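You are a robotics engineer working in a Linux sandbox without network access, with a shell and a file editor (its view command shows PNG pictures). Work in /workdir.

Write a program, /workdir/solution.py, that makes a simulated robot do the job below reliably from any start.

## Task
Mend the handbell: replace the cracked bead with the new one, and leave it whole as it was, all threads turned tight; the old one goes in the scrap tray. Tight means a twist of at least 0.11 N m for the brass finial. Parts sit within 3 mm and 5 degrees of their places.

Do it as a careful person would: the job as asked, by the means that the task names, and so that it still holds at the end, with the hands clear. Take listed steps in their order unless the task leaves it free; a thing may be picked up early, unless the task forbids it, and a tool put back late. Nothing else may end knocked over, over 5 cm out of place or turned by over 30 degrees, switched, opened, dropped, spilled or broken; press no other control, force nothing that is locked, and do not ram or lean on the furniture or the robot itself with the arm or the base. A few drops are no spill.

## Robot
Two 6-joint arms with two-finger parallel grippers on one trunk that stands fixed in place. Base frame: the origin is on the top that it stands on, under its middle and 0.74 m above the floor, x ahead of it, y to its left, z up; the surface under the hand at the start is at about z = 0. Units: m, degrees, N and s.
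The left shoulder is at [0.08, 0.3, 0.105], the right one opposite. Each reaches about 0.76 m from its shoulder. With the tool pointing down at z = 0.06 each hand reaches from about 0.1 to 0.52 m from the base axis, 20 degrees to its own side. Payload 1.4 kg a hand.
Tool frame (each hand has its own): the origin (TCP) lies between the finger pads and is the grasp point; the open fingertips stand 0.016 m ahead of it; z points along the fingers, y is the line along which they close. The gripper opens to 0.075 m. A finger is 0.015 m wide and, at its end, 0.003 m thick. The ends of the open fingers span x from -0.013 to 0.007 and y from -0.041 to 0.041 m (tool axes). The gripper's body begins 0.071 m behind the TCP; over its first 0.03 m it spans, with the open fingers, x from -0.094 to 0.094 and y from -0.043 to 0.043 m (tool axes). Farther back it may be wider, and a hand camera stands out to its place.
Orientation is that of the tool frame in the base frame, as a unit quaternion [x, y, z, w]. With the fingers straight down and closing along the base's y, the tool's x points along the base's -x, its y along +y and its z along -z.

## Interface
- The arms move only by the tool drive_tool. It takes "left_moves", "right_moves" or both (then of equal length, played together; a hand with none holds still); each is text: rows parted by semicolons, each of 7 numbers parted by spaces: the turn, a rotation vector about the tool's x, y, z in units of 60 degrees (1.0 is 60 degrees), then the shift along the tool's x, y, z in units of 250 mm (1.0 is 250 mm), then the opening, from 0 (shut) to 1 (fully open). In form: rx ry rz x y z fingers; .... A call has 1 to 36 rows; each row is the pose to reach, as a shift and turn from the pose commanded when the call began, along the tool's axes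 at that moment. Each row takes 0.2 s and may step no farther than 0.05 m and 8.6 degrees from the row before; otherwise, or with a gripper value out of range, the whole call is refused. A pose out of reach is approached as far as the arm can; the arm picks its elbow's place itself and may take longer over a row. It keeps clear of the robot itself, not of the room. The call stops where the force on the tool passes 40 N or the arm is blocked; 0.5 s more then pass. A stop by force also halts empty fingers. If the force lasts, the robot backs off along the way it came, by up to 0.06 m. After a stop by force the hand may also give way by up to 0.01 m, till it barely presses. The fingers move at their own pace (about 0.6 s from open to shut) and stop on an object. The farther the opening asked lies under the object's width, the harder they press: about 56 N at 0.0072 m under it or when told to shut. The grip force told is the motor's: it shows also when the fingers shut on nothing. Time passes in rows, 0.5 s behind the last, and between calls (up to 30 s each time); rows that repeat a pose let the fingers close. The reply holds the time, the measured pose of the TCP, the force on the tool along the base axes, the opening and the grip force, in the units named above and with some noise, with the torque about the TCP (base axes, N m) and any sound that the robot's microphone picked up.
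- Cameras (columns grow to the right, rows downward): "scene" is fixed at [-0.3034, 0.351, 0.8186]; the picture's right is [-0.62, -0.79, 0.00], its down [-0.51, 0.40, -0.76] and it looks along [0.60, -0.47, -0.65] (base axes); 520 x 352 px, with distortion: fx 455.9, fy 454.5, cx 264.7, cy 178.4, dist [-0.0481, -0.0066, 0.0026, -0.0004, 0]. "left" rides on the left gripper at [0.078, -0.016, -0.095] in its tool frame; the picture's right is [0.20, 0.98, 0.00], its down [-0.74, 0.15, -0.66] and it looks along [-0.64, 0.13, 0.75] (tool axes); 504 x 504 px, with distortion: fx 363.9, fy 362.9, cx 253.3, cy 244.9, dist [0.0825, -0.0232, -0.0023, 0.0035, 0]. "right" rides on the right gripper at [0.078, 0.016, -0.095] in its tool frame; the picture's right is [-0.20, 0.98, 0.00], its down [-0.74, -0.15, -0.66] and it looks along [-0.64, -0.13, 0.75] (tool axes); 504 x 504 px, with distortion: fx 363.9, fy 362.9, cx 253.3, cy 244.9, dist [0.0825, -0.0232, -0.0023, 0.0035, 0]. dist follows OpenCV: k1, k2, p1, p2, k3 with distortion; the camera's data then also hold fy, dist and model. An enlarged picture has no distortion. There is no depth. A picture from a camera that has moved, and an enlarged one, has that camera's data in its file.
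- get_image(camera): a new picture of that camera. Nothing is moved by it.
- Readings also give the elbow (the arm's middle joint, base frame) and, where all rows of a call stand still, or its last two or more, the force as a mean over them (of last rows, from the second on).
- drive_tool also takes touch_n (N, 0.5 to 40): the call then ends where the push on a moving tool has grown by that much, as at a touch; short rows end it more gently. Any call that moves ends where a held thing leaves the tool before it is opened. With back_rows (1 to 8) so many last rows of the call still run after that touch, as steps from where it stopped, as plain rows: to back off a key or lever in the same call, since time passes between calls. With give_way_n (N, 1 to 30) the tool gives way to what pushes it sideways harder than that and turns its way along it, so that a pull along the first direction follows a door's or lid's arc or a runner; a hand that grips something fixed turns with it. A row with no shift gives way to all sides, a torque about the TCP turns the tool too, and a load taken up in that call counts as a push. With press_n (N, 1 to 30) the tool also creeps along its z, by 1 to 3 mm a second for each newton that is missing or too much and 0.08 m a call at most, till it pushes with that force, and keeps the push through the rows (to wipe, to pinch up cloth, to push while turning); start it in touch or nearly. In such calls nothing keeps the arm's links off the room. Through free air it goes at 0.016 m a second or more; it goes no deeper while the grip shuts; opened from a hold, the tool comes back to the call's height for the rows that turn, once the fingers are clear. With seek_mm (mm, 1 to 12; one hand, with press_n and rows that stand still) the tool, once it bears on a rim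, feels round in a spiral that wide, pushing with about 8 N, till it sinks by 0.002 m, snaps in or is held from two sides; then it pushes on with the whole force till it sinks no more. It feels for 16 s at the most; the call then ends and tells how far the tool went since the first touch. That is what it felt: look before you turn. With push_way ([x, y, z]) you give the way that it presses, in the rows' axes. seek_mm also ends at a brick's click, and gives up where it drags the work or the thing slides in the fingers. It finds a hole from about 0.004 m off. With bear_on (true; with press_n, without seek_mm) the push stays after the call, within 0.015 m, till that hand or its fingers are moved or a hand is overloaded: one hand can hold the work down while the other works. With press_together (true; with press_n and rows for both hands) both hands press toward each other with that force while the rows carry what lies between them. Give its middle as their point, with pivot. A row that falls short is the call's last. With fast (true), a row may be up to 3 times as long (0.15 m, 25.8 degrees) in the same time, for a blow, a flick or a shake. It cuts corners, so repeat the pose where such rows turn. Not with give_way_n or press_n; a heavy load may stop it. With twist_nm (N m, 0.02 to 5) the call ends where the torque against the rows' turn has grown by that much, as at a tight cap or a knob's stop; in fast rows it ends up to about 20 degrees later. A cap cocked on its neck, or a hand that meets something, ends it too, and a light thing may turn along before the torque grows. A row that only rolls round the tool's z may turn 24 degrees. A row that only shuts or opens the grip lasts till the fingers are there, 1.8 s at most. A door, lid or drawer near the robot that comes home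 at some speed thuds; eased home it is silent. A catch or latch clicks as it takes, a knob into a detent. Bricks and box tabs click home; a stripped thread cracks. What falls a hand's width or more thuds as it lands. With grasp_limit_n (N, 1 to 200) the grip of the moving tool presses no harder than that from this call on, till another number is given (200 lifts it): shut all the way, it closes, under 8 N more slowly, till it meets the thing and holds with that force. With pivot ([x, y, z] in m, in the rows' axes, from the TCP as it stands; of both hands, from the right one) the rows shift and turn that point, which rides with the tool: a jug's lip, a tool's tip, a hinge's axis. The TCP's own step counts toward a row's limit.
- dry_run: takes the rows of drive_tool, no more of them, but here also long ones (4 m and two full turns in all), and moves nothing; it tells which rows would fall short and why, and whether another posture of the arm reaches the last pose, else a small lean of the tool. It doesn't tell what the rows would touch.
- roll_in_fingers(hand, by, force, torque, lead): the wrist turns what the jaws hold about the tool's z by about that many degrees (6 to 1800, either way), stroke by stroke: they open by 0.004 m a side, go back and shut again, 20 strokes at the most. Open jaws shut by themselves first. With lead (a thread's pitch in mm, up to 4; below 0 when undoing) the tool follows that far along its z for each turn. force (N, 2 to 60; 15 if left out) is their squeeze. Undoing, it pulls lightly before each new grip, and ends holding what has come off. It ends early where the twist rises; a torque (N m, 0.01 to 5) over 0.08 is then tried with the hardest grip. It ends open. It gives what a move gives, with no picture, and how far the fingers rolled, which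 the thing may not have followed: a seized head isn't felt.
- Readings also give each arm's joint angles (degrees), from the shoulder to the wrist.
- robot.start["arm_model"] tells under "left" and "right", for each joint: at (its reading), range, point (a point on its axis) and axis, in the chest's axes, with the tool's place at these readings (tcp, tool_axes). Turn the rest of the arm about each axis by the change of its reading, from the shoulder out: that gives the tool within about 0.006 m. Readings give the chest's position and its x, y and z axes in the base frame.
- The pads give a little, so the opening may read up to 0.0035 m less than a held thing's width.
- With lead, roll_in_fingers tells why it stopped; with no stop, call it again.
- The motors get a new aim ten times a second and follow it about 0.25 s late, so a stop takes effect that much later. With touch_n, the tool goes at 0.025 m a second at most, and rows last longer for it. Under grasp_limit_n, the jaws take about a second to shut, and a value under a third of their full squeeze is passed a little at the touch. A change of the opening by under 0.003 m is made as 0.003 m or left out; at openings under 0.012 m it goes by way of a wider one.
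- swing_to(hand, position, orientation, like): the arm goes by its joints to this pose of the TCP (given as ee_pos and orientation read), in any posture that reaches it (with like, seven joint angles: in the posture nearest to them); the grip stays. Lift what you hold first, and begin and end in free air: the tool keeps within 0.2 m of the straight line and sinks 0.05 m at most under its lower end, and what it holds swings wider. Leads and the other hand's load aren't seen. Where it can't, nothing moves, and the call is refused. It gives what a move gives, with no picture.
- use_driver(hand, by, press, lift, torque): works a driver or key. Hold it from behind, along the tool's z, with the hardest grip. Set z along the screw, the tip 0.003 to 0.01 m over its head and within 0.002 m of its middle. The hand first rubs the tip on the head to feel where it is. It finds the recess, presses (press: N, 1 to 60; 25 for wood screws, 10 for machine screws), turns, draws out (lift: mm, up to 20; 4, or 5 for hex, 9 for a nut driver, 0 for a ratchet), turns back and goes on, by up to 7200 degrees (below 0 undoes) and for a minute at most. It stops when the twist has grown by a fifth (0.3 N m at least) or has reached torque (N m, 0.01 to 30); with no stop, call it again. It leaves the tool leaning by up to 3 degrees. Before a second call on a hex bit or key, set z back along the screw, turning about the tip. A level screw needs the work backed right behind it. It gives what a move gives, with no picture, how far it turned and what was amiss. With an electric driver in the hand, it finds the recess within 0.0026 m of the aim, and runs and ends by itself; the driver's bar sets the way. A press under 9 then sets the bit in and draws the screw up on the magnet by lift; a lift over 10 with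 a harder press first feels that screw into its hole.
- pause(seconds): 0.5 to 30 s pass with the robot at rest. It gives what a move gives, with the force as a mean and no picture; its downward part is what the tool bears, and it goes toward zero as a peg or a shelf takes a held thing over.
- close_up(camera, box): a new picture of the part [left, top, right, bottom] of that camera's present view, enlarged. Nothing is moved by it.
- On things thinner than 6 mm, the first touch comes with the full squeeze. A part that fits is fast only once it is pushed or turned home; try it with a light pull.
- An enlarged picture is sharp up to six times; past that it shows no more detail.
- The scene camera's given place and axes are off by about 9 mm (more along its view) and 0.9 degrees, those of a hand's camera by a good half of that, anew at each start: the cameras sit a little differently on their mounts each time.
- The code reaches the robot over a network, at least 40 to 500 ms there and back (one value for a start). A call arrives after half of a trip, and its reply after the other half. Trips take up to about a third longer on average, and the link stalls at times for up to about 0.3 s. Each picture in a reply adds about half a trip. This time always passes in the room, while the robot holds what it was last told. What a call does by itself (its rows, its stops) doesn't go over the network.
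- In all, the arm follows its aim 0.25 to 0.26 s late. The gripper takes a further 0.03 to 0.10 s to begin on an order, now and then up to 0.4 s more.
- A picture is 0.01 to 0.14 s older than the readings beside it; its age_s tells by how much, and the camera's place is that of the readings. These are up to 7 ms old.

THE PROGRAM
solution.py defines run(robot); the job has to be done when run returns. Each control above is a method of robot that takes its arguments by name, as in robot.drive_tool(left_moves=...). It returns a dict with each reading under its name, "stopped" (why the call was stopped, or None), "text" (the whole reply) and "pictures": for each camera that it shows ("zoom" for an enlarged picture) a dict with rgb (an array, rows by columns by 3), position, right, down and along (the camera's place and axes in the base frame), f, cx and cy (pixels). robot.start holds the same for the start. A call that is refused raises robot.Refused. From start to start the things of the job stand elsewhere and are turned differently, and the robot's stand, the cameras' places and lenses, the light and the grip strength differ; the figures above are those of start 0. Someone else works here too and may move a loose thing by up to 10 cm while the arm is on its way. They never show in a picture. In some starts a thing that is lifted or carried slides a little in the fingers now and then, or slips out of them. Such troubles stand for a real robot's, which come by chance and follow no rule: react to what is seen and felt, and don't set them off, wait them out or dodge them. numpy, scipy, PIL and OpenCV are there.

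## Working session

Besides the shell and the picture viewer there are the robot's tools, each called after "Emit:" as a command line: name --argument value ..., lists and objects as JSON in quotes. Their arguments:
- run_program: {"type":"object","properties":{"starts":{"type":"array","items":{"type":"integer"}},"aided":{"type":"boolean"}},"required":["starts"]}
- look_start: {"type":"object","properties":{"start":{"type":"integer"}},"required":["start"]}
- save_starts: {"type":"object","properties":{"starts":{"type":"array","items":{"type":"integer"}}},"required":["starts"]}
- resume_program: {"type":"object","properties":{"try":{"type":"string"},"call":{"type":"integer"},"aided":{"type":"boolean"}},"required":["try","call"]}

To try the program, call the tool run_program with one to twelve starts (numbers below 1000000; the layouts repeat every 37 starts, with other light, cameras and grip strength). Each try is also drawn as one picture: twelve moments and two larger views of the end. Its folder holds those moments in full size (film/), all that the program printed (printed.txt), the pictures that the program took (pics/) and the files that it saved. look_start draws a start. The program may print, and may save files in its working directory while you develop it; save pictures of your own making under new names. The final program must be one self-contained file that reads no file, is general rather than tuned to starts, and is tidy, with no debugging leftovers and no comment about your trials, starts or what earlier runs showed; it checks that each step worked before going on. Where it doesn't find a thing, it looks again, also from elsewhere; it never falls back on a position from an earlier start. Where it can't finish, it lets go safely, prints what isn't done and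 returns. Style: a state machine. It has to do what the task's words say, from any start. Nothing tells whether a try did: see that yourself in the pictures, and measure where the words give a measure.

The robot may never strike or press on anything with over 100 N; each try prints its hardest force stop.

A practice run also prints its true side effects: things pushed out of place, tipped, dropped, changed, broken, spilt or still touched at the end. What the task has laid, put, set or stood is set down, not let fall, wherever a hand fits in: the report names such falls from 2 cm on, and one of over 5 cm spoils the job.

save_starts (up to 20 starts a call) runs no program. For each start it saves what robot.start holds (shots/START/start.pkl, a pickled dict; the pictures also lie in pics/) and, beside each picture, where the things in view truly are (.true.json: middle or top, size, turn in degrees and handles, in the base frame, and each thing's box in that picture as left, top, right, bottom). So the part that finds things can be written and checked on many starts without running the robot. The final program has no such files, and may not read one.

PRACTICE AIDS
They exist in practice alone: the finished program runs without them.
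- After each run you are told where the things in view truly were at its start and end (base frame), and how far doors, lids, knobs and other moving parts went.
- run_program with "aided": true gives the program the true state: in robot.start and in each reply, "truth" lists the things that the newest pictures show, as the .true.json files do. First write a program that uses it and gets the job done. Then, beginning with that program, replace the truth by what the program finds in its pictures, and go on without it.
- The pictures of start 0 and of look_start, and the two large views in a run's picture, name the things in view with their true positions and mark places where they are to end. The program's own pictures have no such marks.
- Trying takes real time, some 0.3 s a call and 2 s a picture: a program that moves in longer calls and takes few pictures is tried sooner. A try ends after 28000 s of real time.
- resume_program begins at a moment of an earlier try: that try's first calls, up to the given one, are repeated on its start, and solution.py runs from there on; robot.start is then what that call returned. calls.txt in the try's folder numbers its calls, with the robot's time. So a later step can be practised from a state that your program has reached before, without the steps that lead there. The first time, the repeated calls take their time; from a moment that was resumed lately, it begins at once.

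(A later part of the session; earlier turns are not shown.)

View /workdir/v/a.png

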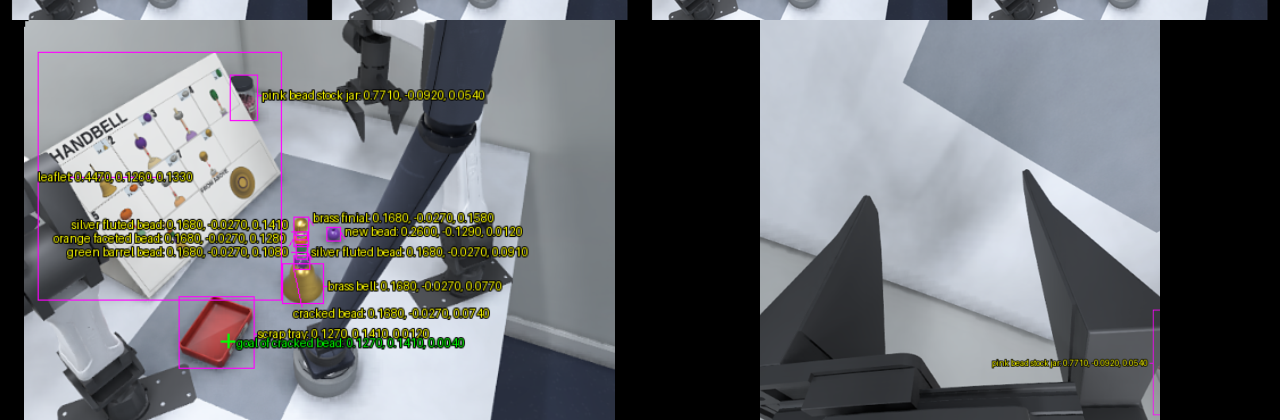

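View /workdir/v/m.png

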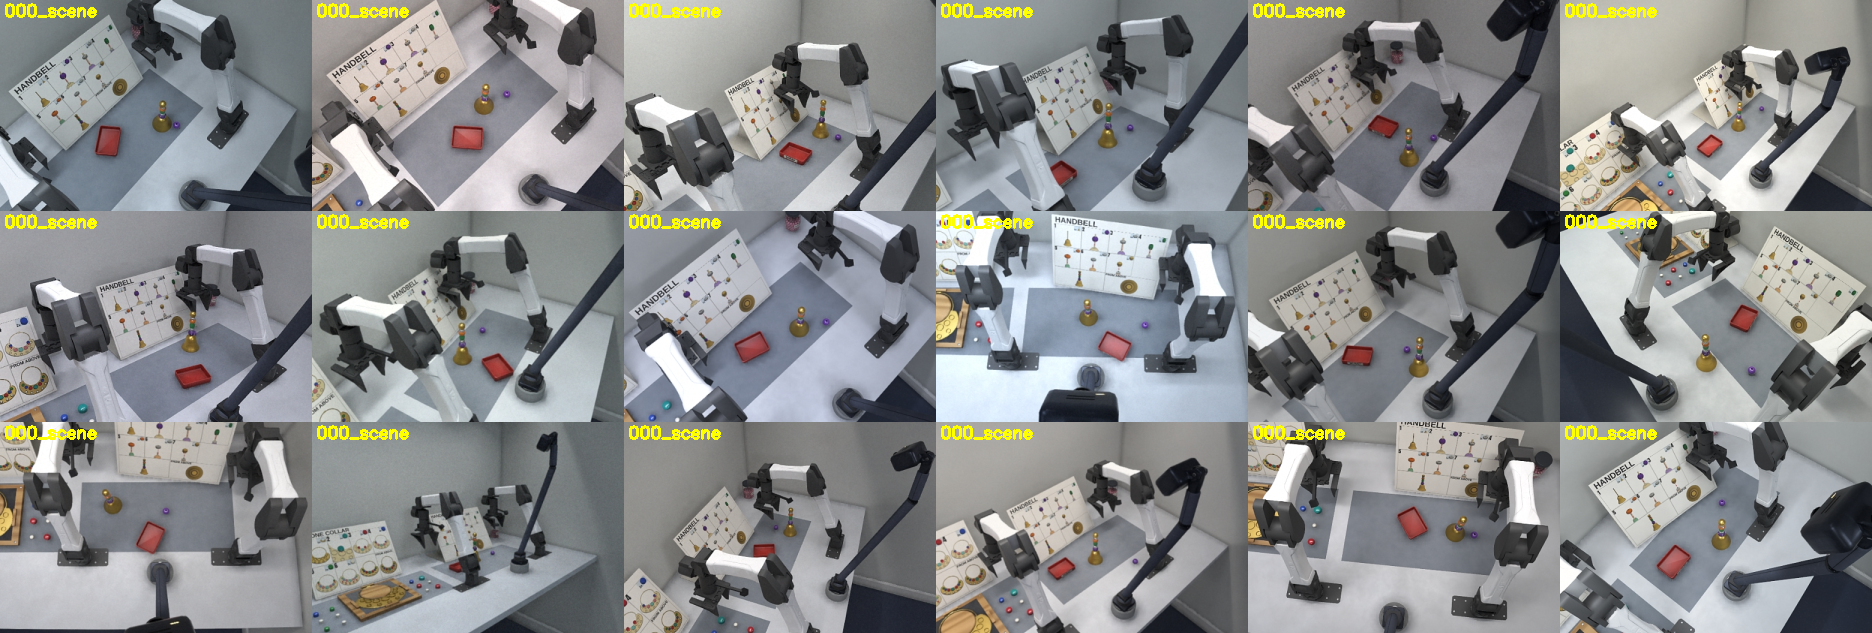

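```bash
cd /workdir && wc -l src/*.py && cat src/d_room.py
```

```text
  104 src/a_geom.py
  390 src/b_vision.py
  248 src/c_arm.py
  113 src/d_room.py
  835 src/e_job.py
 1690 total


# ---------------------------------------------------------------- the room

PITCH = 20 * DEG
TRAVEL_HEIGHT = 0.215
HOVER = 0.035
ROOM_ENOUGH = 12 * MM
FINGER_ROOM = 0.059  # how far behind the tool's origin the space between the fingers is free
LEAFLET_FOOT, LEAFLET_HEIGHT, LEAFLET_LEAN = 0.33, 0.27, 20 * DEG


def finger_section(z):
    """The back edge and the thickness of a finger at a place along the tool."""
    return np.interp(-z, [-0.016, 0.035, 0.063], [-0.005, -0.045, -0.094]), np.interp(-z, [-0.016, 0.07], [0.004, 0.025])


def hull(width):
    """Spheres (x, y, z, radius) in the tool's frame that cover the gripper."""
    spheres = []
    for z in np.arange(0.014, -0.07, -0.007):
        back, thickness = finger_section(z)
        for x in np.linspace(back + thickness / 2, 0.006 - thickness / 2, 2 + int(-back / 0.012)):
            spheres += [(x, side * (width + thickness) / 2, z, thickness / 2) for side in (-1, 1)]
    spheres += [(x, y, -0.083, 0.012) for x in np.linspace(-0.084, -0.002, 7) for y in np.linspace(-0.033, 0.033, 6)]
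    spheres += [(x, y, -0.107, 0.02) for x in np.linspace(0.015, 0.083, 4) for y in (-0.017, 0.017)]
    spheres += [(-0.044, 0, z, 0.036) for z in (-0.11, -0.14, -0.17, -0.2)] + [(-0.105, 0, -0.16, 0.036)]
    return np.array(spheres)


def clearance(poses, spheres, columns, farthest):
    """For each pose, the gap between the spheres and upright columns (x, y, radius, top) or the leaflet.

    The leaflet stands ahead of the work, behind the farthest thing that is to be reached.
    """
    points = np.array([p + spheres[:, :3] @ R.T for p, R in poses])
    behind = (max(LEAFLET_FOOT, farthest + 0.045) - points[..., 0]) * np.cos(LEAFLET_LEAN) + points[..., 2] * np.sin(LEAFLET_LEAN)
    gaps = np.maximum(behind, points[..., 2] - LEAFLET_HEIGHT)
    for x, y, radius, top in columns:
        aside, above = np.hypot(points[..., 0] - x, points[..., 1] - y) - radius, points[..., 2] - top
        gaps = np.minimum(gaps, np.where((aside > 0) & (above > 0), np.hypot(aside, above), np.maximum(aside, above)))
    return (gaps - spheres[:, 3]).min(1)


def off_table(pose, spheres):
    """Whether all of the gripper but the fingers' ends is well above the table."""
    behind = spheres[spheres[:, 2] < -0.015]
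    return (pose[0][2] + behind[:, :3] @ pose[1][2] - behind[:, 3]).min() > 0.008


def on_bench(point):
    """Whether a point lies on the bench's free part, off the robot's feet."""
    feet = np.array([(0, 0), (0.05, 0.3), (0.05, -0.3)])
    return 0.03 < point[0] < 0.55 and abs(point[1]) < 0.55 and np.linalg.norm(feet - point[:2], axis=1).min() > 0.085


def facing(arm, point, yaw=0.0, pitch=PITCH):
    """The attitude that leans away from the arm's base toward a point."""
    return attitude(bearing(point - arm.base) + yaw, pitch)


def post(arm, azimuth, radius=0.19):
    """A pose above everything on the table."""
    return arm.base + radius * heading(azimuth) + TRAVEL_HEIGHT * UP, attitude(azimuth, PITCH)


def swing(arm, start, end):
    """Poses from one pose to another that come no nearer to the arm's base than those two."""
    least = min(norm(flat(p) - arm.base) for p, _ in (start, end))
    return [(p + max(least / norm(flat(p) - arm.base) - 1, 0) * (flat(p) - arm.base), R)
            for p, R in between(start, end, 0.025, 6 * DEG)]


def climb(arm, pose, level, aside):
    """The stops on the way from a pose up to a level, where the tool takes its usual attitude if it must.

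    Aside: from a pose near the arm's base, the tool first moves outward.
    """
    p, R = pose
    out = flat(p) - arm.base
    if aside and norm(out) < 0.2 and p[2] < 0.1:
        return [pose] + climb(arm, (arm.base + 0.21 * unit(out) + 0.09 * UP, facing(arm, p)), level, False)
    top = flat(p) + max(p[2], level) * UP
    if arm.solve(top, R) is not None:
        return [pose, (top, R)]
    middle = flat(p) + max(p[2], 0.13) * UP, R
    return [pose, middle, post(arm, bearing(p - arm.base), np.clip(norm(flat(p) - arm.base), 0.17, 0.36))]


def routes(arm, goal):
    """Ways to a goal that the joints allow, from the lowest to the highest."""
    start = arm.pose
    for aside in (False, True):
        for level in (0.0, 0.09, 0.14, TRAVEL_HEIGHT):
            stops = climb(arm, start, level, aside) + climb(arm, goal, level, aside)[::-1]
            poses = [pose for a, b in zip(stops, stops[1:]) if norm(a[0] - b[0]) + norm(a[1] - b[1]) > 1e-6
                     for pose in swing(arm, a, b)] + [goal]
            if arm.reaches(poses):
                yield poses


def finger_mask(view, arm):
    """Where the fingers are in a picture of their hand."""
    p, R = arm.pose
    mask = np.zeros(view.grey.shape, "u1")
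    for side in (-1, 1):
        corners = []
        for z in (0.017, -0.04):
            back, thickness = finger_section(z)
            corners += [(x, side * (arm.width / 2 + y), z) for x in (back, 0.007) for y in (0, thickness)]
        pixels = np.clip(view.pixel(p + np.array(corners) @ R.T), -9000, 9000)
        cv2.fillConvexPoly(mask, cv2.convexHull(pixels.astype("i4")), 1)
    return mask
```

```bash
cd /workdir && cat src/a_geom.py src/c_arm.py
```

```text
"""Mends the handbell: takes the handle apart, swaps the cracked bead and builds it up again.

Lengths are in metres and angles in radians unless a name or a comment says otherwise.
"""
from contextlib import suppress
from itertools import chain, islice, product

import cv2
import numpy as np
from scipy.spatial.transform import Rotation

UP = np.array([0.0, 0.0, 1.0])
MM = 0.001
DEG = np.pi / 180


# ---------------------------------------------------------------- geometry

def norm(v):
    return float(np.linalg.norm(v))


def unit(v):
    return np.asarray(v, float) / np.linalg.norm(v, axis=-1, keepdims=True)


def flat(v):
    return np.array([v[0], v[1], 0.0])


def heading(angle):
    return np.array([np.cos(angle), np.sin(angle), 0.0])


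def bearing(v):
    return float(np.arctan2(v[1], v[0]))


def turn(v):
    """The rotation matrix of a rotation vector."""
    return cv2.Rodrigues(np.array(v, float))[0]


def turn_vector(R):
    return Rotation.from_matrix(R).as_rotvec()


def attitude(azimuth, pitch):
    """Tool axes that point down, lean outward by pitch and close across the azimuth."""
    return turn(azimuth * UP) @ turn([0, -pitch, 0]) @ np.diag([-1.0, 1.0, -1.0])


def across(axis):
    """Two unit vectors square to the axis, as columns."""
    u = unit(np.cross([0, 1, 0] if abs(axis[1]) < 0.8 else [0, 0, -1], axis))
    return np.array([u, np.cross(axis, u)]).T


class Chain:
    """The nominal kinematics of one arm."""

    JOINTS = [0, 1, 3, 4, 5, 6]
    MASSES = [1.2, 0.9, 0.45, 0.4, 0.7]

    def __init__(self, start, hand):
        model, chest = start["arm_model"][hand], np.array(start["chest position"])
        self.home = np.radians(model["at"])[self.JOINTS]
        self.limits = np.radians(model["range"])[self.JOINTS]
        self.points = np.array(model["point"])[self.JOINTS] + chest
        self.axes = unit(np.array(model["axis"])[self.JOINTS])
        self.tcp = np.array(model["tcp"]) + chest
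        self.tool = Rotation.from_matrix(np.array(model["tool_axes"]).T).as_matrix()
        self.base = flat(self.points[0])

    def forward(self, q):
        """The tool's place and axes, and a point and the axis of each joint."""
        R, shift, points, axes = np.eye(3), np.zeros(3), [], []
        for point, axis, angle in zip(self.points, self.axes, q - self.home):
            points.append(R @ point + shift)
            axes.append(R @ axis)
            R = R @ turn(axis * angle)
            shift = points[-1] - R @ point
        return R @ self.tcp + shift, R @ self.tool, np.array(points), np.array(axes)

    def inverse(self, p, R, q):
        """The joint angles near q for a pose, and whether they meet it."""
        q = q.copy()
        for _ in range(25):
            at, tool, points, axes = self.forward(q)
            error = np.r_[p - at, turn_vector(R @ tool.T)]
            if np.abs(error).max() < 1e-5:
                return q, True
            J = np.vstack([np.cross(axes, at - points).T, axes.T])
            step = np.linalg.solve(J.T @ J + 1e-5 * np.eye(6), J.T @ error)
            q = q + step * min(1.0, 0.5 / np.abs(step).max())
        return q, False

    def weight_torques(self, q):
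        """Roughly what gravity loads each joint with, in N m."""
        p, R, points, axes = self.forward(q)
        centres = np.vstack([(points[1:4] + points[2:5]) / 2, points[5], p + R @ [-0.04, 0, -0.09]])
        masses = np.triu(np.ones((6, 5)), -1) * self.MASSES
        moments = masses @ centres - masses.sum(1)[:, None] * points
        return (np.cross(moments, -9.81 * UP) * axes).sum(1)


# ---------------------------------------------------------------- the arms

class Trouble(Exception):
    """A step did not work."""


FULL_OPENING = 0.075
FRICTION_LAG = np.array([0.07, 0.1, 0.1, 0.43, 0.42, 0.45]) * DEG
FINGER_POINT = np.array([0.006, 0.0012, 0.0155])
GIVE = 0.3 * MM  # per newton
PRESS = 14  # N

# What the readings miss: six joint offsets, three sags per N m, the camera's shift and its turn.
USUAL_ERRORS = np.r_[np.zeros(6), np.array([0.1, 0.3, 0.6]) * DEG, np.zeros(6)]
ERROR_RANGE = np.r_[np.array([1.2, 1.5, 2, 3, 2, 3, 0.15, 0.25, 0.5]) * DEG, [7 * MM] * 3, [0.45 * DEG] * 3]


def between(start, end, step, angle):
    """Poses along the straight way from one pose to another, without the first."""
    spin = turn_vector(end[1] @ start[1].T)
    count = int(np.ceil(max(norm(end[0] - start[0]) / step, norm(spin) / angle, 1)))
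    return [(start[0] + (end[0] - start[0]) * k, turn(spin * k) @ start[1]) for k in np.arange(1, count + 1) / count]


class Arm:
    """One arm with its camera. It learns from pictures what its readings miss, and takes true poses."""

    def __init__(self, robot, hand):
        self.robot, self.hand = robot, hand
        self.chain = Chain(robot.start, hand)
        self.base, self.side = self.chain.base, 1 if hand == "left" else -1
        self.errors = USUAL_ERRORS.copy()
        self.fingertips, self.sightings = [], []
        self.read(robot.start)
        picture = robot.start["pictures"][hand]
        position, axes = camera_pose(picture)
        p, R = self.reading
        self.mount = R.T @ (position - p), R.T @ axes
        self.cast = colour_cast(picture)
        self.lens = View(picture, self.cast)
        self.aim, self.aim_known = self.reading, False
        self.opening = FULL_OPENING

    # Readings and true poses

    def read(self, reply):
        def value(name):
            return np.array(reply[f"{self.hand}_{name}"])

        self.reading = value("ee_pos"), Rotation.from_quat(value("orientation")).as_matrix()
        self.joints = self.chain.inverse(*self.reading, np.radians(value("joint angles"))[Chain.JOINTS])[0]
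        self.width, self.force, self.torque = float(value("grip_width")), value("ft_force"), value("wrist_torque")

    def offsets(self, q):
        return self.errors[:6] + np.r_[0, self.errors[6:9] * self.chain.weight_torques(q)[1:4], 0, 0]

    @property
    def true_joints(self):
        return self.joints + self.offsets(self.joints)

    @property
    def pose(self):
        return self.chain.forward(self.true_joints)[:2]

    def camera(self, joints):
        p, R = self.chain.forward(joints + self.offsets(joints))[:2]
        return p + R @ (self.mount[0] + self.errors[9:12]), R @ turn(self.errors[12:]) @ self.mount[1]

    def solve(self, p, R, q=None, margin=2 * DEG):
        """The true joint angles for a pose, or None if it is out of reach."""
        if q is None:
            q = self.chain.home.copy()
            q[0] = bearing(p - self.base)
        q, met = self.chain.inverse(p, R, q)
        read = q - self.errors[:6]
        return q if met and (read > self.chain.limits[:, 0] + margin).all() and (read < self.chain.limits[:, 1] - margin).all() else None

    def reaches(self, poses):
        q = None
        for pose in poses:
            q = self.solve(*pose, q, 0.5 * DEG)
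            if q is None:
                return False
        return True

    # Moving

    def step_to(self, p, R, q):
        """The true joint angles for a pose near q. The wrist's joints stick, so they are spared tiny turns."""
        wanted = self.chain.inverse(p, R, q)[0]
        wanted[3:] = np.where(np.abs(wanted - q)[3:] < 0.3 * DEG, q[3:], wanted[3:])
        at, _, points, axes = self.chain.forward(wanted)
        wanted[:3] += np.linalg.lstsq(np.cross(axes, at - points)[:3].T, p - at, rcond=0.05)[0]
        return wanted

    def rows(self, poses, openings):
        """The rows that lead through true poses, the pose that the last aims at and the true pose to come of it."""
        q, rows = self.true_joints, []
        lag = np.clip(self.chain.inverse(*self.aim, self.joints)[0] - self.joints, -FRICTION_LAG, FRICTION_LAG)
        for (p, R), opening in zip(poses, openings):
            wanted = self.step_to(p, R, q)
            lag, q = np.clip(lag + 6 * (wanted - q), -FRICTION_LAG, FRICTION_LAG), wanted
            aim = self.chain.forward(q - self.offsets(q - self.offsets(q)) + lag)[:2]
            numbers = [*turn_vector(self.aim[1].T @ aim[1]) / (60 * DEG), *self.aim[1].T @ (aim[0] - self.aim[0]) / 0.25,
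                       min(opening / FULL_OPENING, 1)]
            rows.append(" ".join(f"{number:.5f}" for number in numbers))
        return ";".join(rows), aim, self.chain.forward(q)[:2]

    def can_follow(self, poses):
        if not self.reaches(poses):
            return False
        poses = poses[::-1][::len(poses) // 36 + 1][::-1]
        rows = self.rows(poses, [max(self.opening, self.width)] * len(poses))[0]
        return "every row is in reach" in self.robot.dry_run(**{self.hand + "_moves": rows})

    def drive(self, poses, opening=None, **options):
        """Leads the tool through poses; returns why it stopped early, or None, and the pose that it should have."""
        openings = np.broadcast_to(self.opening if opening is None else opening, len(poses))
        for first in range(0, len(poses), 36):
            part = slice(first, first + 36)
            rows, aim, planned = self.rows(poses[part], openings[part])
            reply = self.robot.drive_tool(**{self.hand + "_moves": rows}, **options)
            self.read(reply)
            self.aim, self.opening = aim, openings[part][-1]
            if reply["stopped"] or "out of reach" in reply["text"]:
                self.aim, self.aim_known = self.reading, False
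                break
        return reply["stopped"], planned

    def follow(self, poses, opening=None, free=True):
        """Follows poses to their end; returns how far the tool ends from the last. Free: nothing is touched."""
        stopped, (p, R) = self.drive(poses + poses[-1:], opening)
        if stopped:
            raise Trouble(f"the {self.hand} arm was stopped ({stopped})")
        at, axes = self.pose
        if norm(at - p) > (0.007 if free and self.aim_known else 0.02):
            self.aim, self.aim_known = self.reading, False
            raise Trouble(f"the {self.hand} arm fell short")
        if free:
            trust = 0.35 if self.aim_known else 1.0
            self.aim = self.aim[0] + trust * (at - p), turn(trust * turn_vector(axes @ R.T)) @ self.aim[1]
            self.aim_known = True
        return at - poses[-1][0]

    def go(self, p, R, opening=None, step=0.02, free=True):
        return self.follow(between(self.pose, (p, R), step, 6 * DEG), opening, free)

    def rise(self, height, opening=None, step=0.015):
        p, R = self.pose
        return self.go(p + height * UP, R, opening, step)

    def settle(self, p, R, within, step=0.02):
        """Goes to a pose in free air and corrects until it is that close."""
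        for _ in range(3):
            if norm(flat(self.go(p, R, step=step))) < within:
                break

    def press_and_turn(self, centre, angle, next_step):
        """Presses down and turns the tool about the upright through a centre; returns the turn made and the twists felt.

        From the twists so far, next_step tells how far to go on. It ends early if the hand slides down or strays.
        """
        (p, R), done, twists = self.pose, 0.0, []
        while (end := min(done + next_step(twists), abs(angle))) > done:
            angles = np.r_[[] if done else [0, 0], np.linspace(done, end, int((end - done) / (7.1 * DEG)) + 2)] * np.sign(angle)
            stopped, planned = self.drive([(centre + turn(k * UP) @ (p - centre), turn(k * UP) @ R) for k in angles],
                                          press_n=PRESS, push_way=(-UP @ self.aim[1]).tolist())
            astray = self.pose[0] - planned[0]
            if stopped or norm(flat(astray)) > 0.012 or astray[2] < -0.006:
                break
            done, twists = end, twists + [-np.sign(angle) * self.torque[2]]
        if not stopped:
            self.aim, self.aim_known = (flat(self.aim[0]) + (self.reading[0][2] - GIVE * PRESS) * UP, self.aim[1]), False
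        return turn_vector(self.pose[1] @ R.T)[2], twists

    def fingers(self, opening, rows=3, **options):
        """Moves the fingers alone."""
        self.opening = opening
        row = f"0 0 0 0 0 0 {min(opening / FULL_OPENING, 1):.4f}"
        self.read(self.robot.drive_tool(**{self.hand + "_moves": ";".join([row] * rows)}, **options))

    # Looking

    def look(self, points=None):
        """A picture from the hand, enlarged to the points if any are given."""
        if points is None:
            picture = self.robot.get_image(camera=self.hand)["pictures"][self.hand]
        else:
            self.lens.pos, self.lens.R = self.camera(self.joints)
            picture = self.robot.close_up(camera=self.hand, box=self.lens.frame(points))["pictures"]["zoom"]
        view = View(picture, self.cast)
        view.joints, (view.pos, view.R) = self.joints, self.camera(self.joints)
        return view

    # Learning

    def note_fingertips(self, view):
        """Keeps the directions in which a picture shows the points of the open fingers."""
        p, R = self.pose
        points = [FINGER_POINT * [1, side, 1] + [0, side * self.width / 2, 0] for side in (-1, 1)]
        pixels = [find_fingertip(view, p + R @ point, R[:, 1]) for point in points]
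        if all(pixel is not None for pixel in pixels):
            rays = view.ray(np.array(pixels)) @ R
            lengths, miss = np.linalg.lstsq(np.c_[-rays[0], rays[1]], points[1] - points[0], rcond=None)[:2]
            if miss[0] < (1.5 * MM) ** 2:
                self.fingertips.append((points, (np.array(pixels) - view.centre) / view.f))

    def note_standing(self, sighting, moved):
        """Keeps a sighting of a thing that stands on the table; those with the same stand saw it in the same place."""
        view, stand = sighting.view, self.sightings[-1][-1] + moved if self.sightings else 0
        covariance = sighting.covariance + spread(view.pos, sighting.foot, 0.6 * MM, 0.15 * DEG)
        self.sightings.append((view.joints, view.R.T @ (sighting.foot - view.pos), view.R.T @ sighting.axis,
                               np.linalg.inv(np.linalg.cholesky(covariance)), stand))

    def fingertip_misses(self, errors):
        points, slopes = (np.median(column, axis=0) for column in zip(*self.fingertips))
        d = (points - self.mount[0] - errors[9:12]) @ turn(errors[12:]) @ self.mount[1]
        return (d[:, :2] - slopes * d[:, 2:]).ravel() / (0.15 * MM)

    def learn(self, rounds=3):
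        """Fits the errors so that what was noted is always seen upright on the table; returns its last place."""
        stands = sorted({sighting[-1] for sighting in self.sightings})
        places, size = {}, len(self.errors)
        for _ in range(rounds):
            blocks = [np.c_[np.diag(1 / ERROR_RANGE), np.zeros((size, 2 * len(stands))), (self.errors - USUAL_ERRORS) / ERROR_RANGE]]
            if self.fingertips:
                misses = self.fingertip_misses(self.errors)
                J = np.array([(self.fingertip_misses(self.errors + 1e-6 * e) - misses) / 1e-6 for e in np.eye(size)]).T
                blocks.append(np.c_[J, np.zeros((4, 2 * len(stands))), misses])
            for joints, foot, axis, whiten, stand in self.sightings:
                position, axes = self.camera(joints)
                foot, axis = position + axes @ foot, axes @ axis
                _, R, points, hinges = self.chain.forward(joints + self.offsets(joints))
                by_joint = np.c_[np.cross(hinges, foot - points), np.cross(hinges, axis)[:, :2]]
                J = np.zeros((size + 2 * len(stands), 5))
                J[:6], J[6:9] = by_joint, by_joint[1:4] * self.chain.weight_torques(joints)[1:4, None]
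                J[9:12, :3], J[12:15] = R.T, np.c_[np.cross(R.T, foot - position), np.cross(R.T, axis)[:, :2]]
                J[size + 2 * stands.index(stand):][:2, :2] = -np.eye(2)
                block = whiten @ np.c_[J.T, np.r_[foot - places.setdefault(stand, flat(foot)), axis[:2]]]
                blocks.append(block / (1 + (norm(block[:, -1]) / 6) ** 2) ** 0.25)
            system = np.vstack(blocks)
            change = -np.linalg.lstsq(system[:, :-1], system[:, -1], rcond=None)[0]
            self.errors = self.errors + change[:size]
            for stand, shift in zip(stands, change[size:].reshape(-1, 2)):
                places[stand] = places[stand] + flat(shift)
        return places[stands[-1]] if stands else None
```

```bash
cd /workdir && sed -n 1,430p src/e_job.py
```

```text
# ---------------------------------------------------------------- the job

THREAD_PITCH, THREAD_TURNS = 0.8 * MM, 6
GRIP_FORCE, FULL_GRIP = 25, 200

# In N m beyond the twist that is felt while the finial runs free: it begins to bear, it is tight, it is well tight.
BEARING, TIGHT, WELL_TIGHT = 0.05, 0.135, 0.19
TURNING_PITCH = 10 * DEG  # puts the wrist right above the finial, so that a press does not tip the bell
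PLAY = 0.014  # by how much the open fingers are wider than a part
OVER_ROD = TIP + 0.015
TEST_LIFT = 0.014
YAWS = [0, -25, 25, -50, 50, -75, 75]  # degrees
MOST_STEPS, MOST_TROUBLES, MOST_IN_A_ROW, MOST_STROKES = 200, 40, 10, 45

# Yaw and pitch in degrees, and how far back from the bell and how high the tool stands, in mm.
CALIBRATION_VIEWS = [(0, 15, 60, 210), (45, 15, 50, 210), (70, 15, 110, 110), (75, 10, 30, 200), (25, 28, 100, 235),
                     (-25, 5, 60, 170), (-70, 15, 110, 110), (-75, 10, 30, 200), (-45, 15, 50, 210), (0, 20, 20, 200)]


class Part:
    """A loose part. It is gripped by its middle, some way ahead of the tool's origin.

    On the table, its place is where its foot would be if it were turned upright about its middle.
    """

    def __init__(self, name, outline, colour, ahead, pitch=PITCH):
        self.name, self.outline, self.colour, self.ahead, self.pitch = name, outline, colour, ahead * MM, pitch
        self.height, self.width = outline[-1, 1], 2 * outline[:, 0].max()
        self.place, self.axis, self.last_seen, self.false_leads = None, UP, None, []
        self.misses, self.aim_off = 0, 0.0

    @property
    def lying(self):
        return self.axis[2] < 1

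    def shape(self, height=0.0):
        return self.outline + [0, height], self.colour

    def grasp(self, foot, R):
        return foot + self.height / 2 * UP - self.ahead * R[:, 2], R

    def axis_in_hand(self, R, axis):
        """An axis in the tool's frame. A bead has no top, so its end that is nearer to the wrist counts as such."""
        return -R.T @ axis if symmetric(self.outline) and axis @ R @ attitude(0, PITCH)[2] < 0 else R.T @ axis

    def settle(self, sighting):
        """Takes its place and axis from a sighting on the table."""
        self.place = self.last_seen = sighting.foot + self.height / 2 * (sighting.axis - UP)
        upward = abs(sighting.axis[2]) if symmetric(self.outline) else sighting.axis[2]
        self.axis = UP if upward > np.cos(28 * DEG) else sighting.axis


def upright_pitch(axis):
    """The pitch of the tool that sets an axis in its frame upright."""
    return np.arctan2(-axis[0], -axis[2])


def box(foot, radius, low, high):
    return foot + np.array([(x, y, z) for x in (-radius, radius) for y in (-radius, radius) for z in (low, high)])


def prior(across_table, height):
    return np.diag([across_table, across_table, height]) ** 2


# How far a guess may be off, as a covariance of its place and a spread of its tilt.
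ANYHOW = prior(0.03, 0.03), 5 * DEG
BELL_ON_TABLE = prior(0.03, 0.7 * MM), 0.15 * DEG
ON_TABLE = prior(0.03, 1.5 * MM), 0.15 * DEG
JUST_SEEN = prior(3 * MM, 1.5 * MM), 0.15 * DEG
IN_HAND = prior(1.6 * MM, 1.6 * MM), 1.5 * DEG


class Job:
    """The state machine. Each state does one step and returns the next state, or None to have it chosen."""

    def __init__(self, robot):
        self.robot = robot
        self.arms = [Arm(robot, "right"), Arm(robot, "left")]
        self.cast = colour_cast(robot.start["pictures"]["scene"])
        self.overview = View(robot.start["pictures"]["scene"], self.cast)
        self.cracked, self.new = Part("cracked bead", BALL, "purple", 11), Part("new bead", BALL, "purple", 10)
        self.finial = Part("finial", KNOB, "gold", 7, TURNING_PITCH)
        upper = [Part("lower silver bead", FLUTED, "silver", 13.3), Part("green bead", BARREL, "green", 7),
                 Part("orange bead", FACETED, "orange", 11), Part("upper silver bead", FLUTED, "silver", 13.3), self.finial]
        self.stack, self.wanted = [self.cracked] + upper, [self.new] + upper
        self.bell = self.tray = self.held = self.grip = self.lost = None
        self.rise, self.free_twists = 0.0, [0.09]
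        self.surveyed = self.scrapped = self.regrip = self.tight = self.done = False
        self.troubles, self.in_a_row = 0, 0

    # What is where

    def seat(self, count=None):
        """The height at which a part sits on so many others."""
        return SHOULDER + sum(part.height for part in self.stack[:count])

    def top_foot(self):
        return self.bell + (self.seat(-1) + self.rise) * UP

    def bell_shapes(self):
        return [(BODY, "gold"), (ROD, "gold")] + [part.shape(self.seat(k) + self.rise * (part is self.finial))
                                                  for k, part in enumerate(self.stack)]

    def on_table(self, without=None):
        return [part for part in self.wanted + [self.cracked] if part.place is not None and part is not without]

    def columns(self, without=None):
        """What stands on the table, as upright columns (x, y, radius, top)."""
        columns = [(*part.place[:2], 0.014, 0.027) if part.lying else (*part.place[:2], part.width / 2, part.height)
                   for part in self.on_table(without)]
        if self.bell is not None:
            columns += [(*self.bell[:2], np.interp(z, BODY[1:-1, 1], BODY[1:-1, 0]), z + 0.004) for z in np.arange(0, 0.06, 0.004)]
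            columns += [(*self.bell[:2], 0.003, TIP), (*self.bell[:2], 0.0135, self.seat() + self.rise)]
        if self.tray is not None and without is not self.cracked:
            columns.append((*self.tray[:2], *TRAY[-2]))
        return columns

    def known_things(self, view, without):
        """Where a picture shows the fingers and the things whose places are known."""
        mask = view.silhouette(self.bell_shapes(), self.bell, UP)
        for part in self.on_table(without):
            mask |= view.silhouette([part.shape()], part.place + part.height / 2 * (UP - part.axis), part.axis)
        if self.tray is not None and without is not self.cracked:
            mask |= view.silhouette([(TRAY * [0.75, 1], "red")], self.tray, UP)
        if view.joints is not None:
            mask |= finger_mask(view, self.arm)
        margin = int(0.003 * view.f / norm(self.bell - view.pos)) + 1
        return cv2.dilate(mask, np.ones((2 * margin + 1,) * 2, "u1"))

    def held_mask(self, view):
        return view.silhouette([self.held.shape()], *self.held_pose())

    def carrying(self, foot, R):
        """The pose, turned about like R, that stands the held part upright with its foot at a point."""
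        for _ in range(4):
            R = turn(np.cross(R @ self.grip[1], UP)) @ R
        return foot - R @ self.grip[0], R

    def setting(self, spot, R):
        """The pose in which the held part, turned with R, rests on a spot."""
        foot, axis = self.grip
        return spot + resting_height(self.held.outline, R @ axis) * UP - R @ (foot + self.held.height / 2 * axis), R

    def held_pose(self):
        p, R = self.arm.pose
        return p + R @ self.grip[0], R @ self.grip[1]

    def hold(self, part, middle, axis):
        p, R = self.arm.pose
        axis = part.axis_in_hand(R, axis)
        self.held, self.grip = part, (R.T @ (middle - p) - part.height / 2 * axis, axis)

    def hand_spheres(self, width):
        if self.held is None:
            return hull(width)
        return np.vstack([hull(width), [*self.grip[0] + self.held.height / 2 * self.grip[1], self.held.width / 2]])

    # Moving

    def travel(self, p, R, opening=None):
        """Takes the lowest way to a pose that leaves room round the hand and what it holds."""
        arm, ways = self.arm, []
        spheres = self.hand_spheres(arm.width if opening is None else opening)
        if opening is not None and arm.width > opening + 0.005:
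            arm.fingers(opening)
        for poses in routes(arm, (p, R)):
            gaps = clearance([arm.pose] + poses, spheres, self.columns(), max(p[0], arm.pose[0][0]))
            ways.append((min(gaps.min() + MM - min(ROOM_ENOUGH, gaps[0], max(gaps[-1], 0)), 0), poses))
        for lack, poses in sorted(ways, key=lambda way: -way[0]):
            if lack > -ROOM_ENOUGH * 0.6 and arm.can_follow(poses):
                return arm.follow(poses, opening)
        raise Trouble(f"the {arm.hand} arm finds no free way")

    def has_room(self, poses, goal, without=None):
        """Whether the hand can take poses near a goal and keeps clear of all things there."""
        gaps = clearance(poses, hull(self.arm.width), self.columns(without), goal[0] + 0.02)
        return gaps.min() > ROOM_ENOUGH and self.arm.can_follow(poses)

    def attitude_for(self, point, suits, pitches=(20,), yaws=YAWS):
        """The plainest attitude toward a point that suits, or None."""
        attitudes = (facing(self.arm, point, yaw * DEG, pitch * DEG) for pitch in pitches for yaw in yaws)
        return next(filter(suits, attitudes), None)

    def rest(self):
        self.travel(*post(self.arm, self.arm.side * 30 * DEG, 0.29))

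    def stand_off(self, point):
        """Goes to where the hand's camera looks at a point; returns whether it has a good view.

        It looks from above all things, but near the arm's base steeply and from lower down, if there is room.
        """
        arm, out = self.arm, flat(point) - self.arm.base
        for height in (0.15, 0.1) if self.bell is not None and norm(out) < 0.22 else ():
            p = arm.base + max(norm(out), 0.14) * unit(out) + height * UP
            R = self.attitude_for(p, lambda R: self.has_room([(p, R)], p), (0,))
            if R is not None:
                with suppress(Trouble):
                    self.travel(p, R)
                    return True
        radius = np.clip(norm(out) - 0.1, 0.15, min(0.34, 0.29 / max(unit(out)[0], 0.1)))
        poses = [post(arm, bearing(out), radius + more) for more in np.arange(0, 0.05, 0.005)]
        self.travel(*next((pose for pose in poses if arm.reaches([pose])), poses[-1]))
        return norm(out) > 0.21

    # Looking

    def scene(self, points=None):
        """A picture from the fixed camera, enlarged to the points if any are given."""
        if points is None:
            view = View(self.robot.get_image(camera="scene")["pictures"]["scene"], self.cast)
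        else:
            view = View(self.robot.close_up(camera="scene", box=self.overview.frame(points))["pictures"]["zoom"], self.cast)
        view.pos = self.overview.pos
        return view

    def surveys(self, near=None):
        """Pictures of the table from one place after another, beginning round a point if one is given."""
        if near is not None:
            self.rest()
            yield self.scene(box(flat(near), 0.085, 0, 0))
            self.stand_off(near)
            yield self.arm.look()
        self.rest()
        yield self.scene()
        for radius, azimuth in product((0.26, 0.15), (10, 45, 80, -25)):
            self.stand_off(self.arm.base + radius * heading(-self.arm.side * azimuth * DEG))
            yield self.arm.look()
            yield self.scene()

    def search_bell(self, place, extent, trust=BELL_ON_TABLE):
        """A sighting of the bell within some way of a place, or None."""
        shapes = self.bell_shapes()
        view = self.arm.look(box(flat(place), extent + 0.015, 0, shapes[-1][0][-1, 1]))
        fingers = finger_mask(view, self.arm)
        sightings = (fit(view, shapes, foot, UP, *trust, 6 * MM, fingers) for foot in candidates(view, shapes, place, extent, fingers))
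        return next((sighting for sighting in sightings if sighting and sighting.share > 0.55), None)

    def search_part(self, part, place, extent):
        """A sighting of a part on the table within some way of a place, or None."""
        view = self.arm.look(box(flat(place), extent + 0.02, 0, part.height))
        sightings = (fit_part(view, part.shape(), foot + part.height / 2 * UP, UP, ON_TABLE, 5 * MM, finger_mask(view, self.arm), True)
                     for foot in candidates(view, [part.shape()], place, extent, self.known_things(view, part))[:3])
        return next(filter(None, sightings), None)

    def sight_bell(self, trust=BELL_ON_TABLE, reach=4 * MM):
        foot = self.bell
        view = self.arm.look(np.vstack([box(foot, 0.04, 0, 0.02), box(foot, 0.016, TIP, max(self.seat(), TIP) + 0.01)]))
        sighting = fit(view, self.bell_shapes(), foot, UP, *trust, reach, finger_mask(view, self.arm))
        return sighting if sighting and sighting.share > 0.5 and sighting.matched > 30 else None

    def see_bell(self):
        """Brings the bell's place up to date."""
        before = self.bell = flat(self.bell)
        sighting = self.sight_bell() or self.search_bell(before, 0.12)
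        self.bell = sighting and sighting.foot
        if sighting is None or norm(self.bell - before) > 0.012:
            raise Trouble("the bell is not where it was")

    def see_part(self, part, trust=ON_TABLE):
        """Brings up to date where and how a part rests on the table."""
        before = flat(part.place)
        view = self.arm.look(box(before, 0.022, 0, part.height))
        middle = before + resting_height(part.outline, part.axis) * UP
        sighting = (fit_part(view, part.shape(), middle, part.axis, (trust[0], 5 * DEG if part.lying else trust[1]), 4 * MM,
                             finger_mask(view, self.arm), True) or self.search_part(part, before, 0.035))
        if sighting is None:
            part.place, part.axis, part.last_seen = None, UP, before
            part.false_leads.append(before)
            raise Trouble(f"the {part.name} is not where it was")
        part.settle(sighting)

    def see_held(self):
        """Brings up to date how the held part sits in the fingers."""
        part, (foot, axis) = self.held, self.held_pose()
        if not self.holding():
            raise Trouble(f"the {part.name} is not in the fingers")
        middle = foot + part.height / 2 * axis
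        view = self.arm.look(box(middle, 0.016, -0.016, 0.014))
        sighting = fit_part(view, part.shape(), middle, axis, IN_HAND, 5 * MM, finger_mask(view, self.arm), False)
        if sighting:
            self.hold(part, sighting.foot + part.height / 2 * sighting.axis, sighting.axis)

    def holding(self):
        return self.held is not None and self.arm.opening == 0 and self.arm.width > 0.6 * min(self.held.width, self.held.height)

    def sight_on_rod(self, part, view, count):
        """A sighting of a part that sits on so many others, or None."""
        foot = self.bell + (self.seat(count) + self.rise * (part is self.finial)) * UP
        sighting = fit(view, [part.shape()], foot, UP, prior(0.5 * MM, 3 * MM if part is self.finial else MM), 0.5 * DEG,
                       5 * MM if part is self.finial else 2 * MM, finger_mask(view, self.arm))
        return sighting if sighting and sighting.share > 0.55 else None

    def rod_views(self, low, high):
        """Enlarged pictures of the rod between two heights, from one side after another."""
        for yaw in (0, 40, -40):
            R = facing(self.arm, self.bell, yaw * DEG)
            pose = self.bell + 0.205 * UP + 0.04 * unit(flat(R[:, 0])), R
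            if self.has_room([pose], self.bell):
                self.travel(*pose)
                self.see_bell()
                yield self.arm.look(box(self.bell, 0.018, low - 0.005, high + 0.005))

    def see_tray(self):
        """Brings the tray's place up to date from close by; returns whether a purple bead lies in it."""
        def pose(R):
            return self.tray + 0.095 * UP + 0.06 * unit(flat(R[:, 0])), R

        R = self.attitude_for(self.tray, lambda R: self.has_room([pose(R)], self.tray), (20, 30, 10))
        if R is not None:
            self.travel(*pose(R))
            seen, filled = find_tray(self.arm.look())
            if seen is not None:
                self.tray = seen
                return filled
        return self.search_tray()

    def search_tray(self):
        for view in self.surveys():
            lead, filled = find_tray(view)
            if lead is not None:
                self.stand_off(lead)
                seen, filled_too = find_tray(self.arm.look())
                self.tray = lead if seen is None else seen
                return filled or filled_too
        raise Trouble("the tray is nowhere to be seen")

    def find_part(self, part):
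        """Looks for a part on the table, first round where it was last."""
        near = flat(self.bell if part.last_seen is None else part.last_seen)
        for count, view in enumerate(self.surveys(part.last_seen)):
            extent = 0.115 if count < 2 and part.last_seen is not None else 0.36
            leads = candidates(view, [part.shape()], near, extent, self.known_things(view, part))
            for lead in sorted(leads, key=lambda lead: norm(lead - near)):
                if any(norm(lead - other) < 0.015 for other in part.false_leads) or not on_bench(lead):
                    continue
                if not self.stand_off(lead):
                    part.place, part.axis = lead, UP
                    return
                sighting = self.search_part(part, lead, 0.03)
                if sighting:
                    return part.settle(sighting)
        part.false_leads = []
        raise Trouble(f"the {part.name} is nowhere to be seen")

    # Steps that several states share

    def close_on(self, part, locate, R):
        """Centres the open fingers on a part, whose foot locate looks for, and grips it."""
        arm = self.arm
        for _ in range(3):
            foot = part.last_seen = locate()
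            p, R = part.grasp(foot, R)
            miss = arm.pose[0] - p
            if norm(miss) > 0.012:
                raise Trouble(f"the {part.name} is not between the fingers")
            if norm(flat(miss)) < 1.2 * MM and abs(miss[2]) < 1.5 * MM or norm(arm.go(p, R, free=False)) < MM:
                break
        arm.fingers(0.0, grasp_limit_n=FULL_GRIP if part is self.finial else GRIP_FORCE)
        sizes = [part.width, part.height] if part.lying else [part.width]
        if not min(sizes) - 3.5 * MM < arm.width < max(sizes) + 3.5 * MM:
            self.lost = part if part in self.stack else None
            arm.fingers(part.width + PLAY)
            raise Trouble(f"the fingers missed the {part.name}")
        (p, R), middle = arm.pose, foot + part.height / 2 * UP
        self.hold(part, middle - (middle - p) @ R[:, 1] * R[:, 1], part.axis)
        part.place, part.axis, part.false_leads, self.regrip = None, UP, [], False

    def locate_top(self):
        self.see_bell()
        return self.top_foot()

    def way_up(self, height):
        """Poses that lead straight up. Where the joints do not allow that, the tool turns to its usual attitude."""
        p, R = self.arm.pose
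        ways = [between((p, R), (p + height * UP, end), 0.012, 6 * DEG) for end in (R, facing(self.arm, p))]
        return ways[0] if self.arm.can_follow(ways[0]) else ways[1]

    def let_go(self, lift):
        poses = [self.arm.pose] * 5 + self.way_up(lift)
        opening, self.lost, self.held = self.held.width + PLAY, self.held, None
        self.arm.follow(poses, [0.0] + [opening] * len(poses))
        self.lost = None

    def turning_pose(self, foot, yaw):
        return self.finial.grasp(foot, facing(self.arm, self.bell, yaw, TURNING_PITCH))

    def stroke_range(self):
        """The yaws between which the hand can turn the finial."""
        ends = [next((yaw for yaw in way * np.arange(80, -31, -10) * DEG
                      if self.arm.can_follow([self.turning_pose(self.bell + (TIP + MM) * UP, yaw + way * 4 * DEG)])), 0.0)
                for way in (-1, 1)]
        if ends[1] - ends[0] < 30 * DEG:
            raise Trouble("the finial is out of reach")
        return ends

    def grip_finial(self, yaw):
        """Brings the open fingers round the finial at a yaw and grips it."""
        arm, opening = self.arm, self.finial.width + 0.02
        if norm(arm.pose[0] - self.finial.grasp(self.top_foot(), arm.pose[1])[0]) > 0.015:
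            self.travel(*self.finial.grasp(self.top_foot() + 0.04 * UP, facing(arm, self.bell)), opening)
            arm.go(*self.turning_pose(self.locate_top(), 0))
        begin = turn_vector(arm.pose[1] @ self.turning_pose(self.bell, 0)[1].T)[2]
        poses = [self.turning_pose(self.top_foot(), k) for k in np.linspace(begin, yaw, 2 + int(abs(yaw - begin) / (7 * DEG)))]
        poses = [arm.pose] * 3 + between(arm.pose, poses[0], 0.01, 6 * DEG) + poses[1:]
        self.held = None
        arm.follow(poses, [arm.opening] + [opening] * len(poses))
        self.close_on(self.finial, self.locate_top, poses[-1][1])

    def screw(self, angle, feel=False):
        """Turns the held finial; with feel, step by step until it is tight. Returns whether it is."""
        free = np.median(self.free_twists)

        def tight(twists):
            last = np.r_[np.zeros(5), twists][-5:] - free
            return last[-2:].min() > WELL_TIGHT or last.min() > TIGHT

        def next_step(twists):
            if not feel:
                return np.inf
            return 0 if tight(twists) else 5 * DEG if twists and twists[-1] > free + BEARING else 12 * DEG

        turned, twists = self.arm.press_and_turn(self.held_pose()[0], angle, next_step)
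        self.rise = np.clip(self.rise + turned / (2 * np.pi) * THREAD_PITCH, 0, THREAD_TURNS * THREAD_PITCH)
        if angle < 0 and self.rise > 0.3 * THREAD_PITCH and not tight(twists):
            self.free_twists += twists
        return tight(twists)
```

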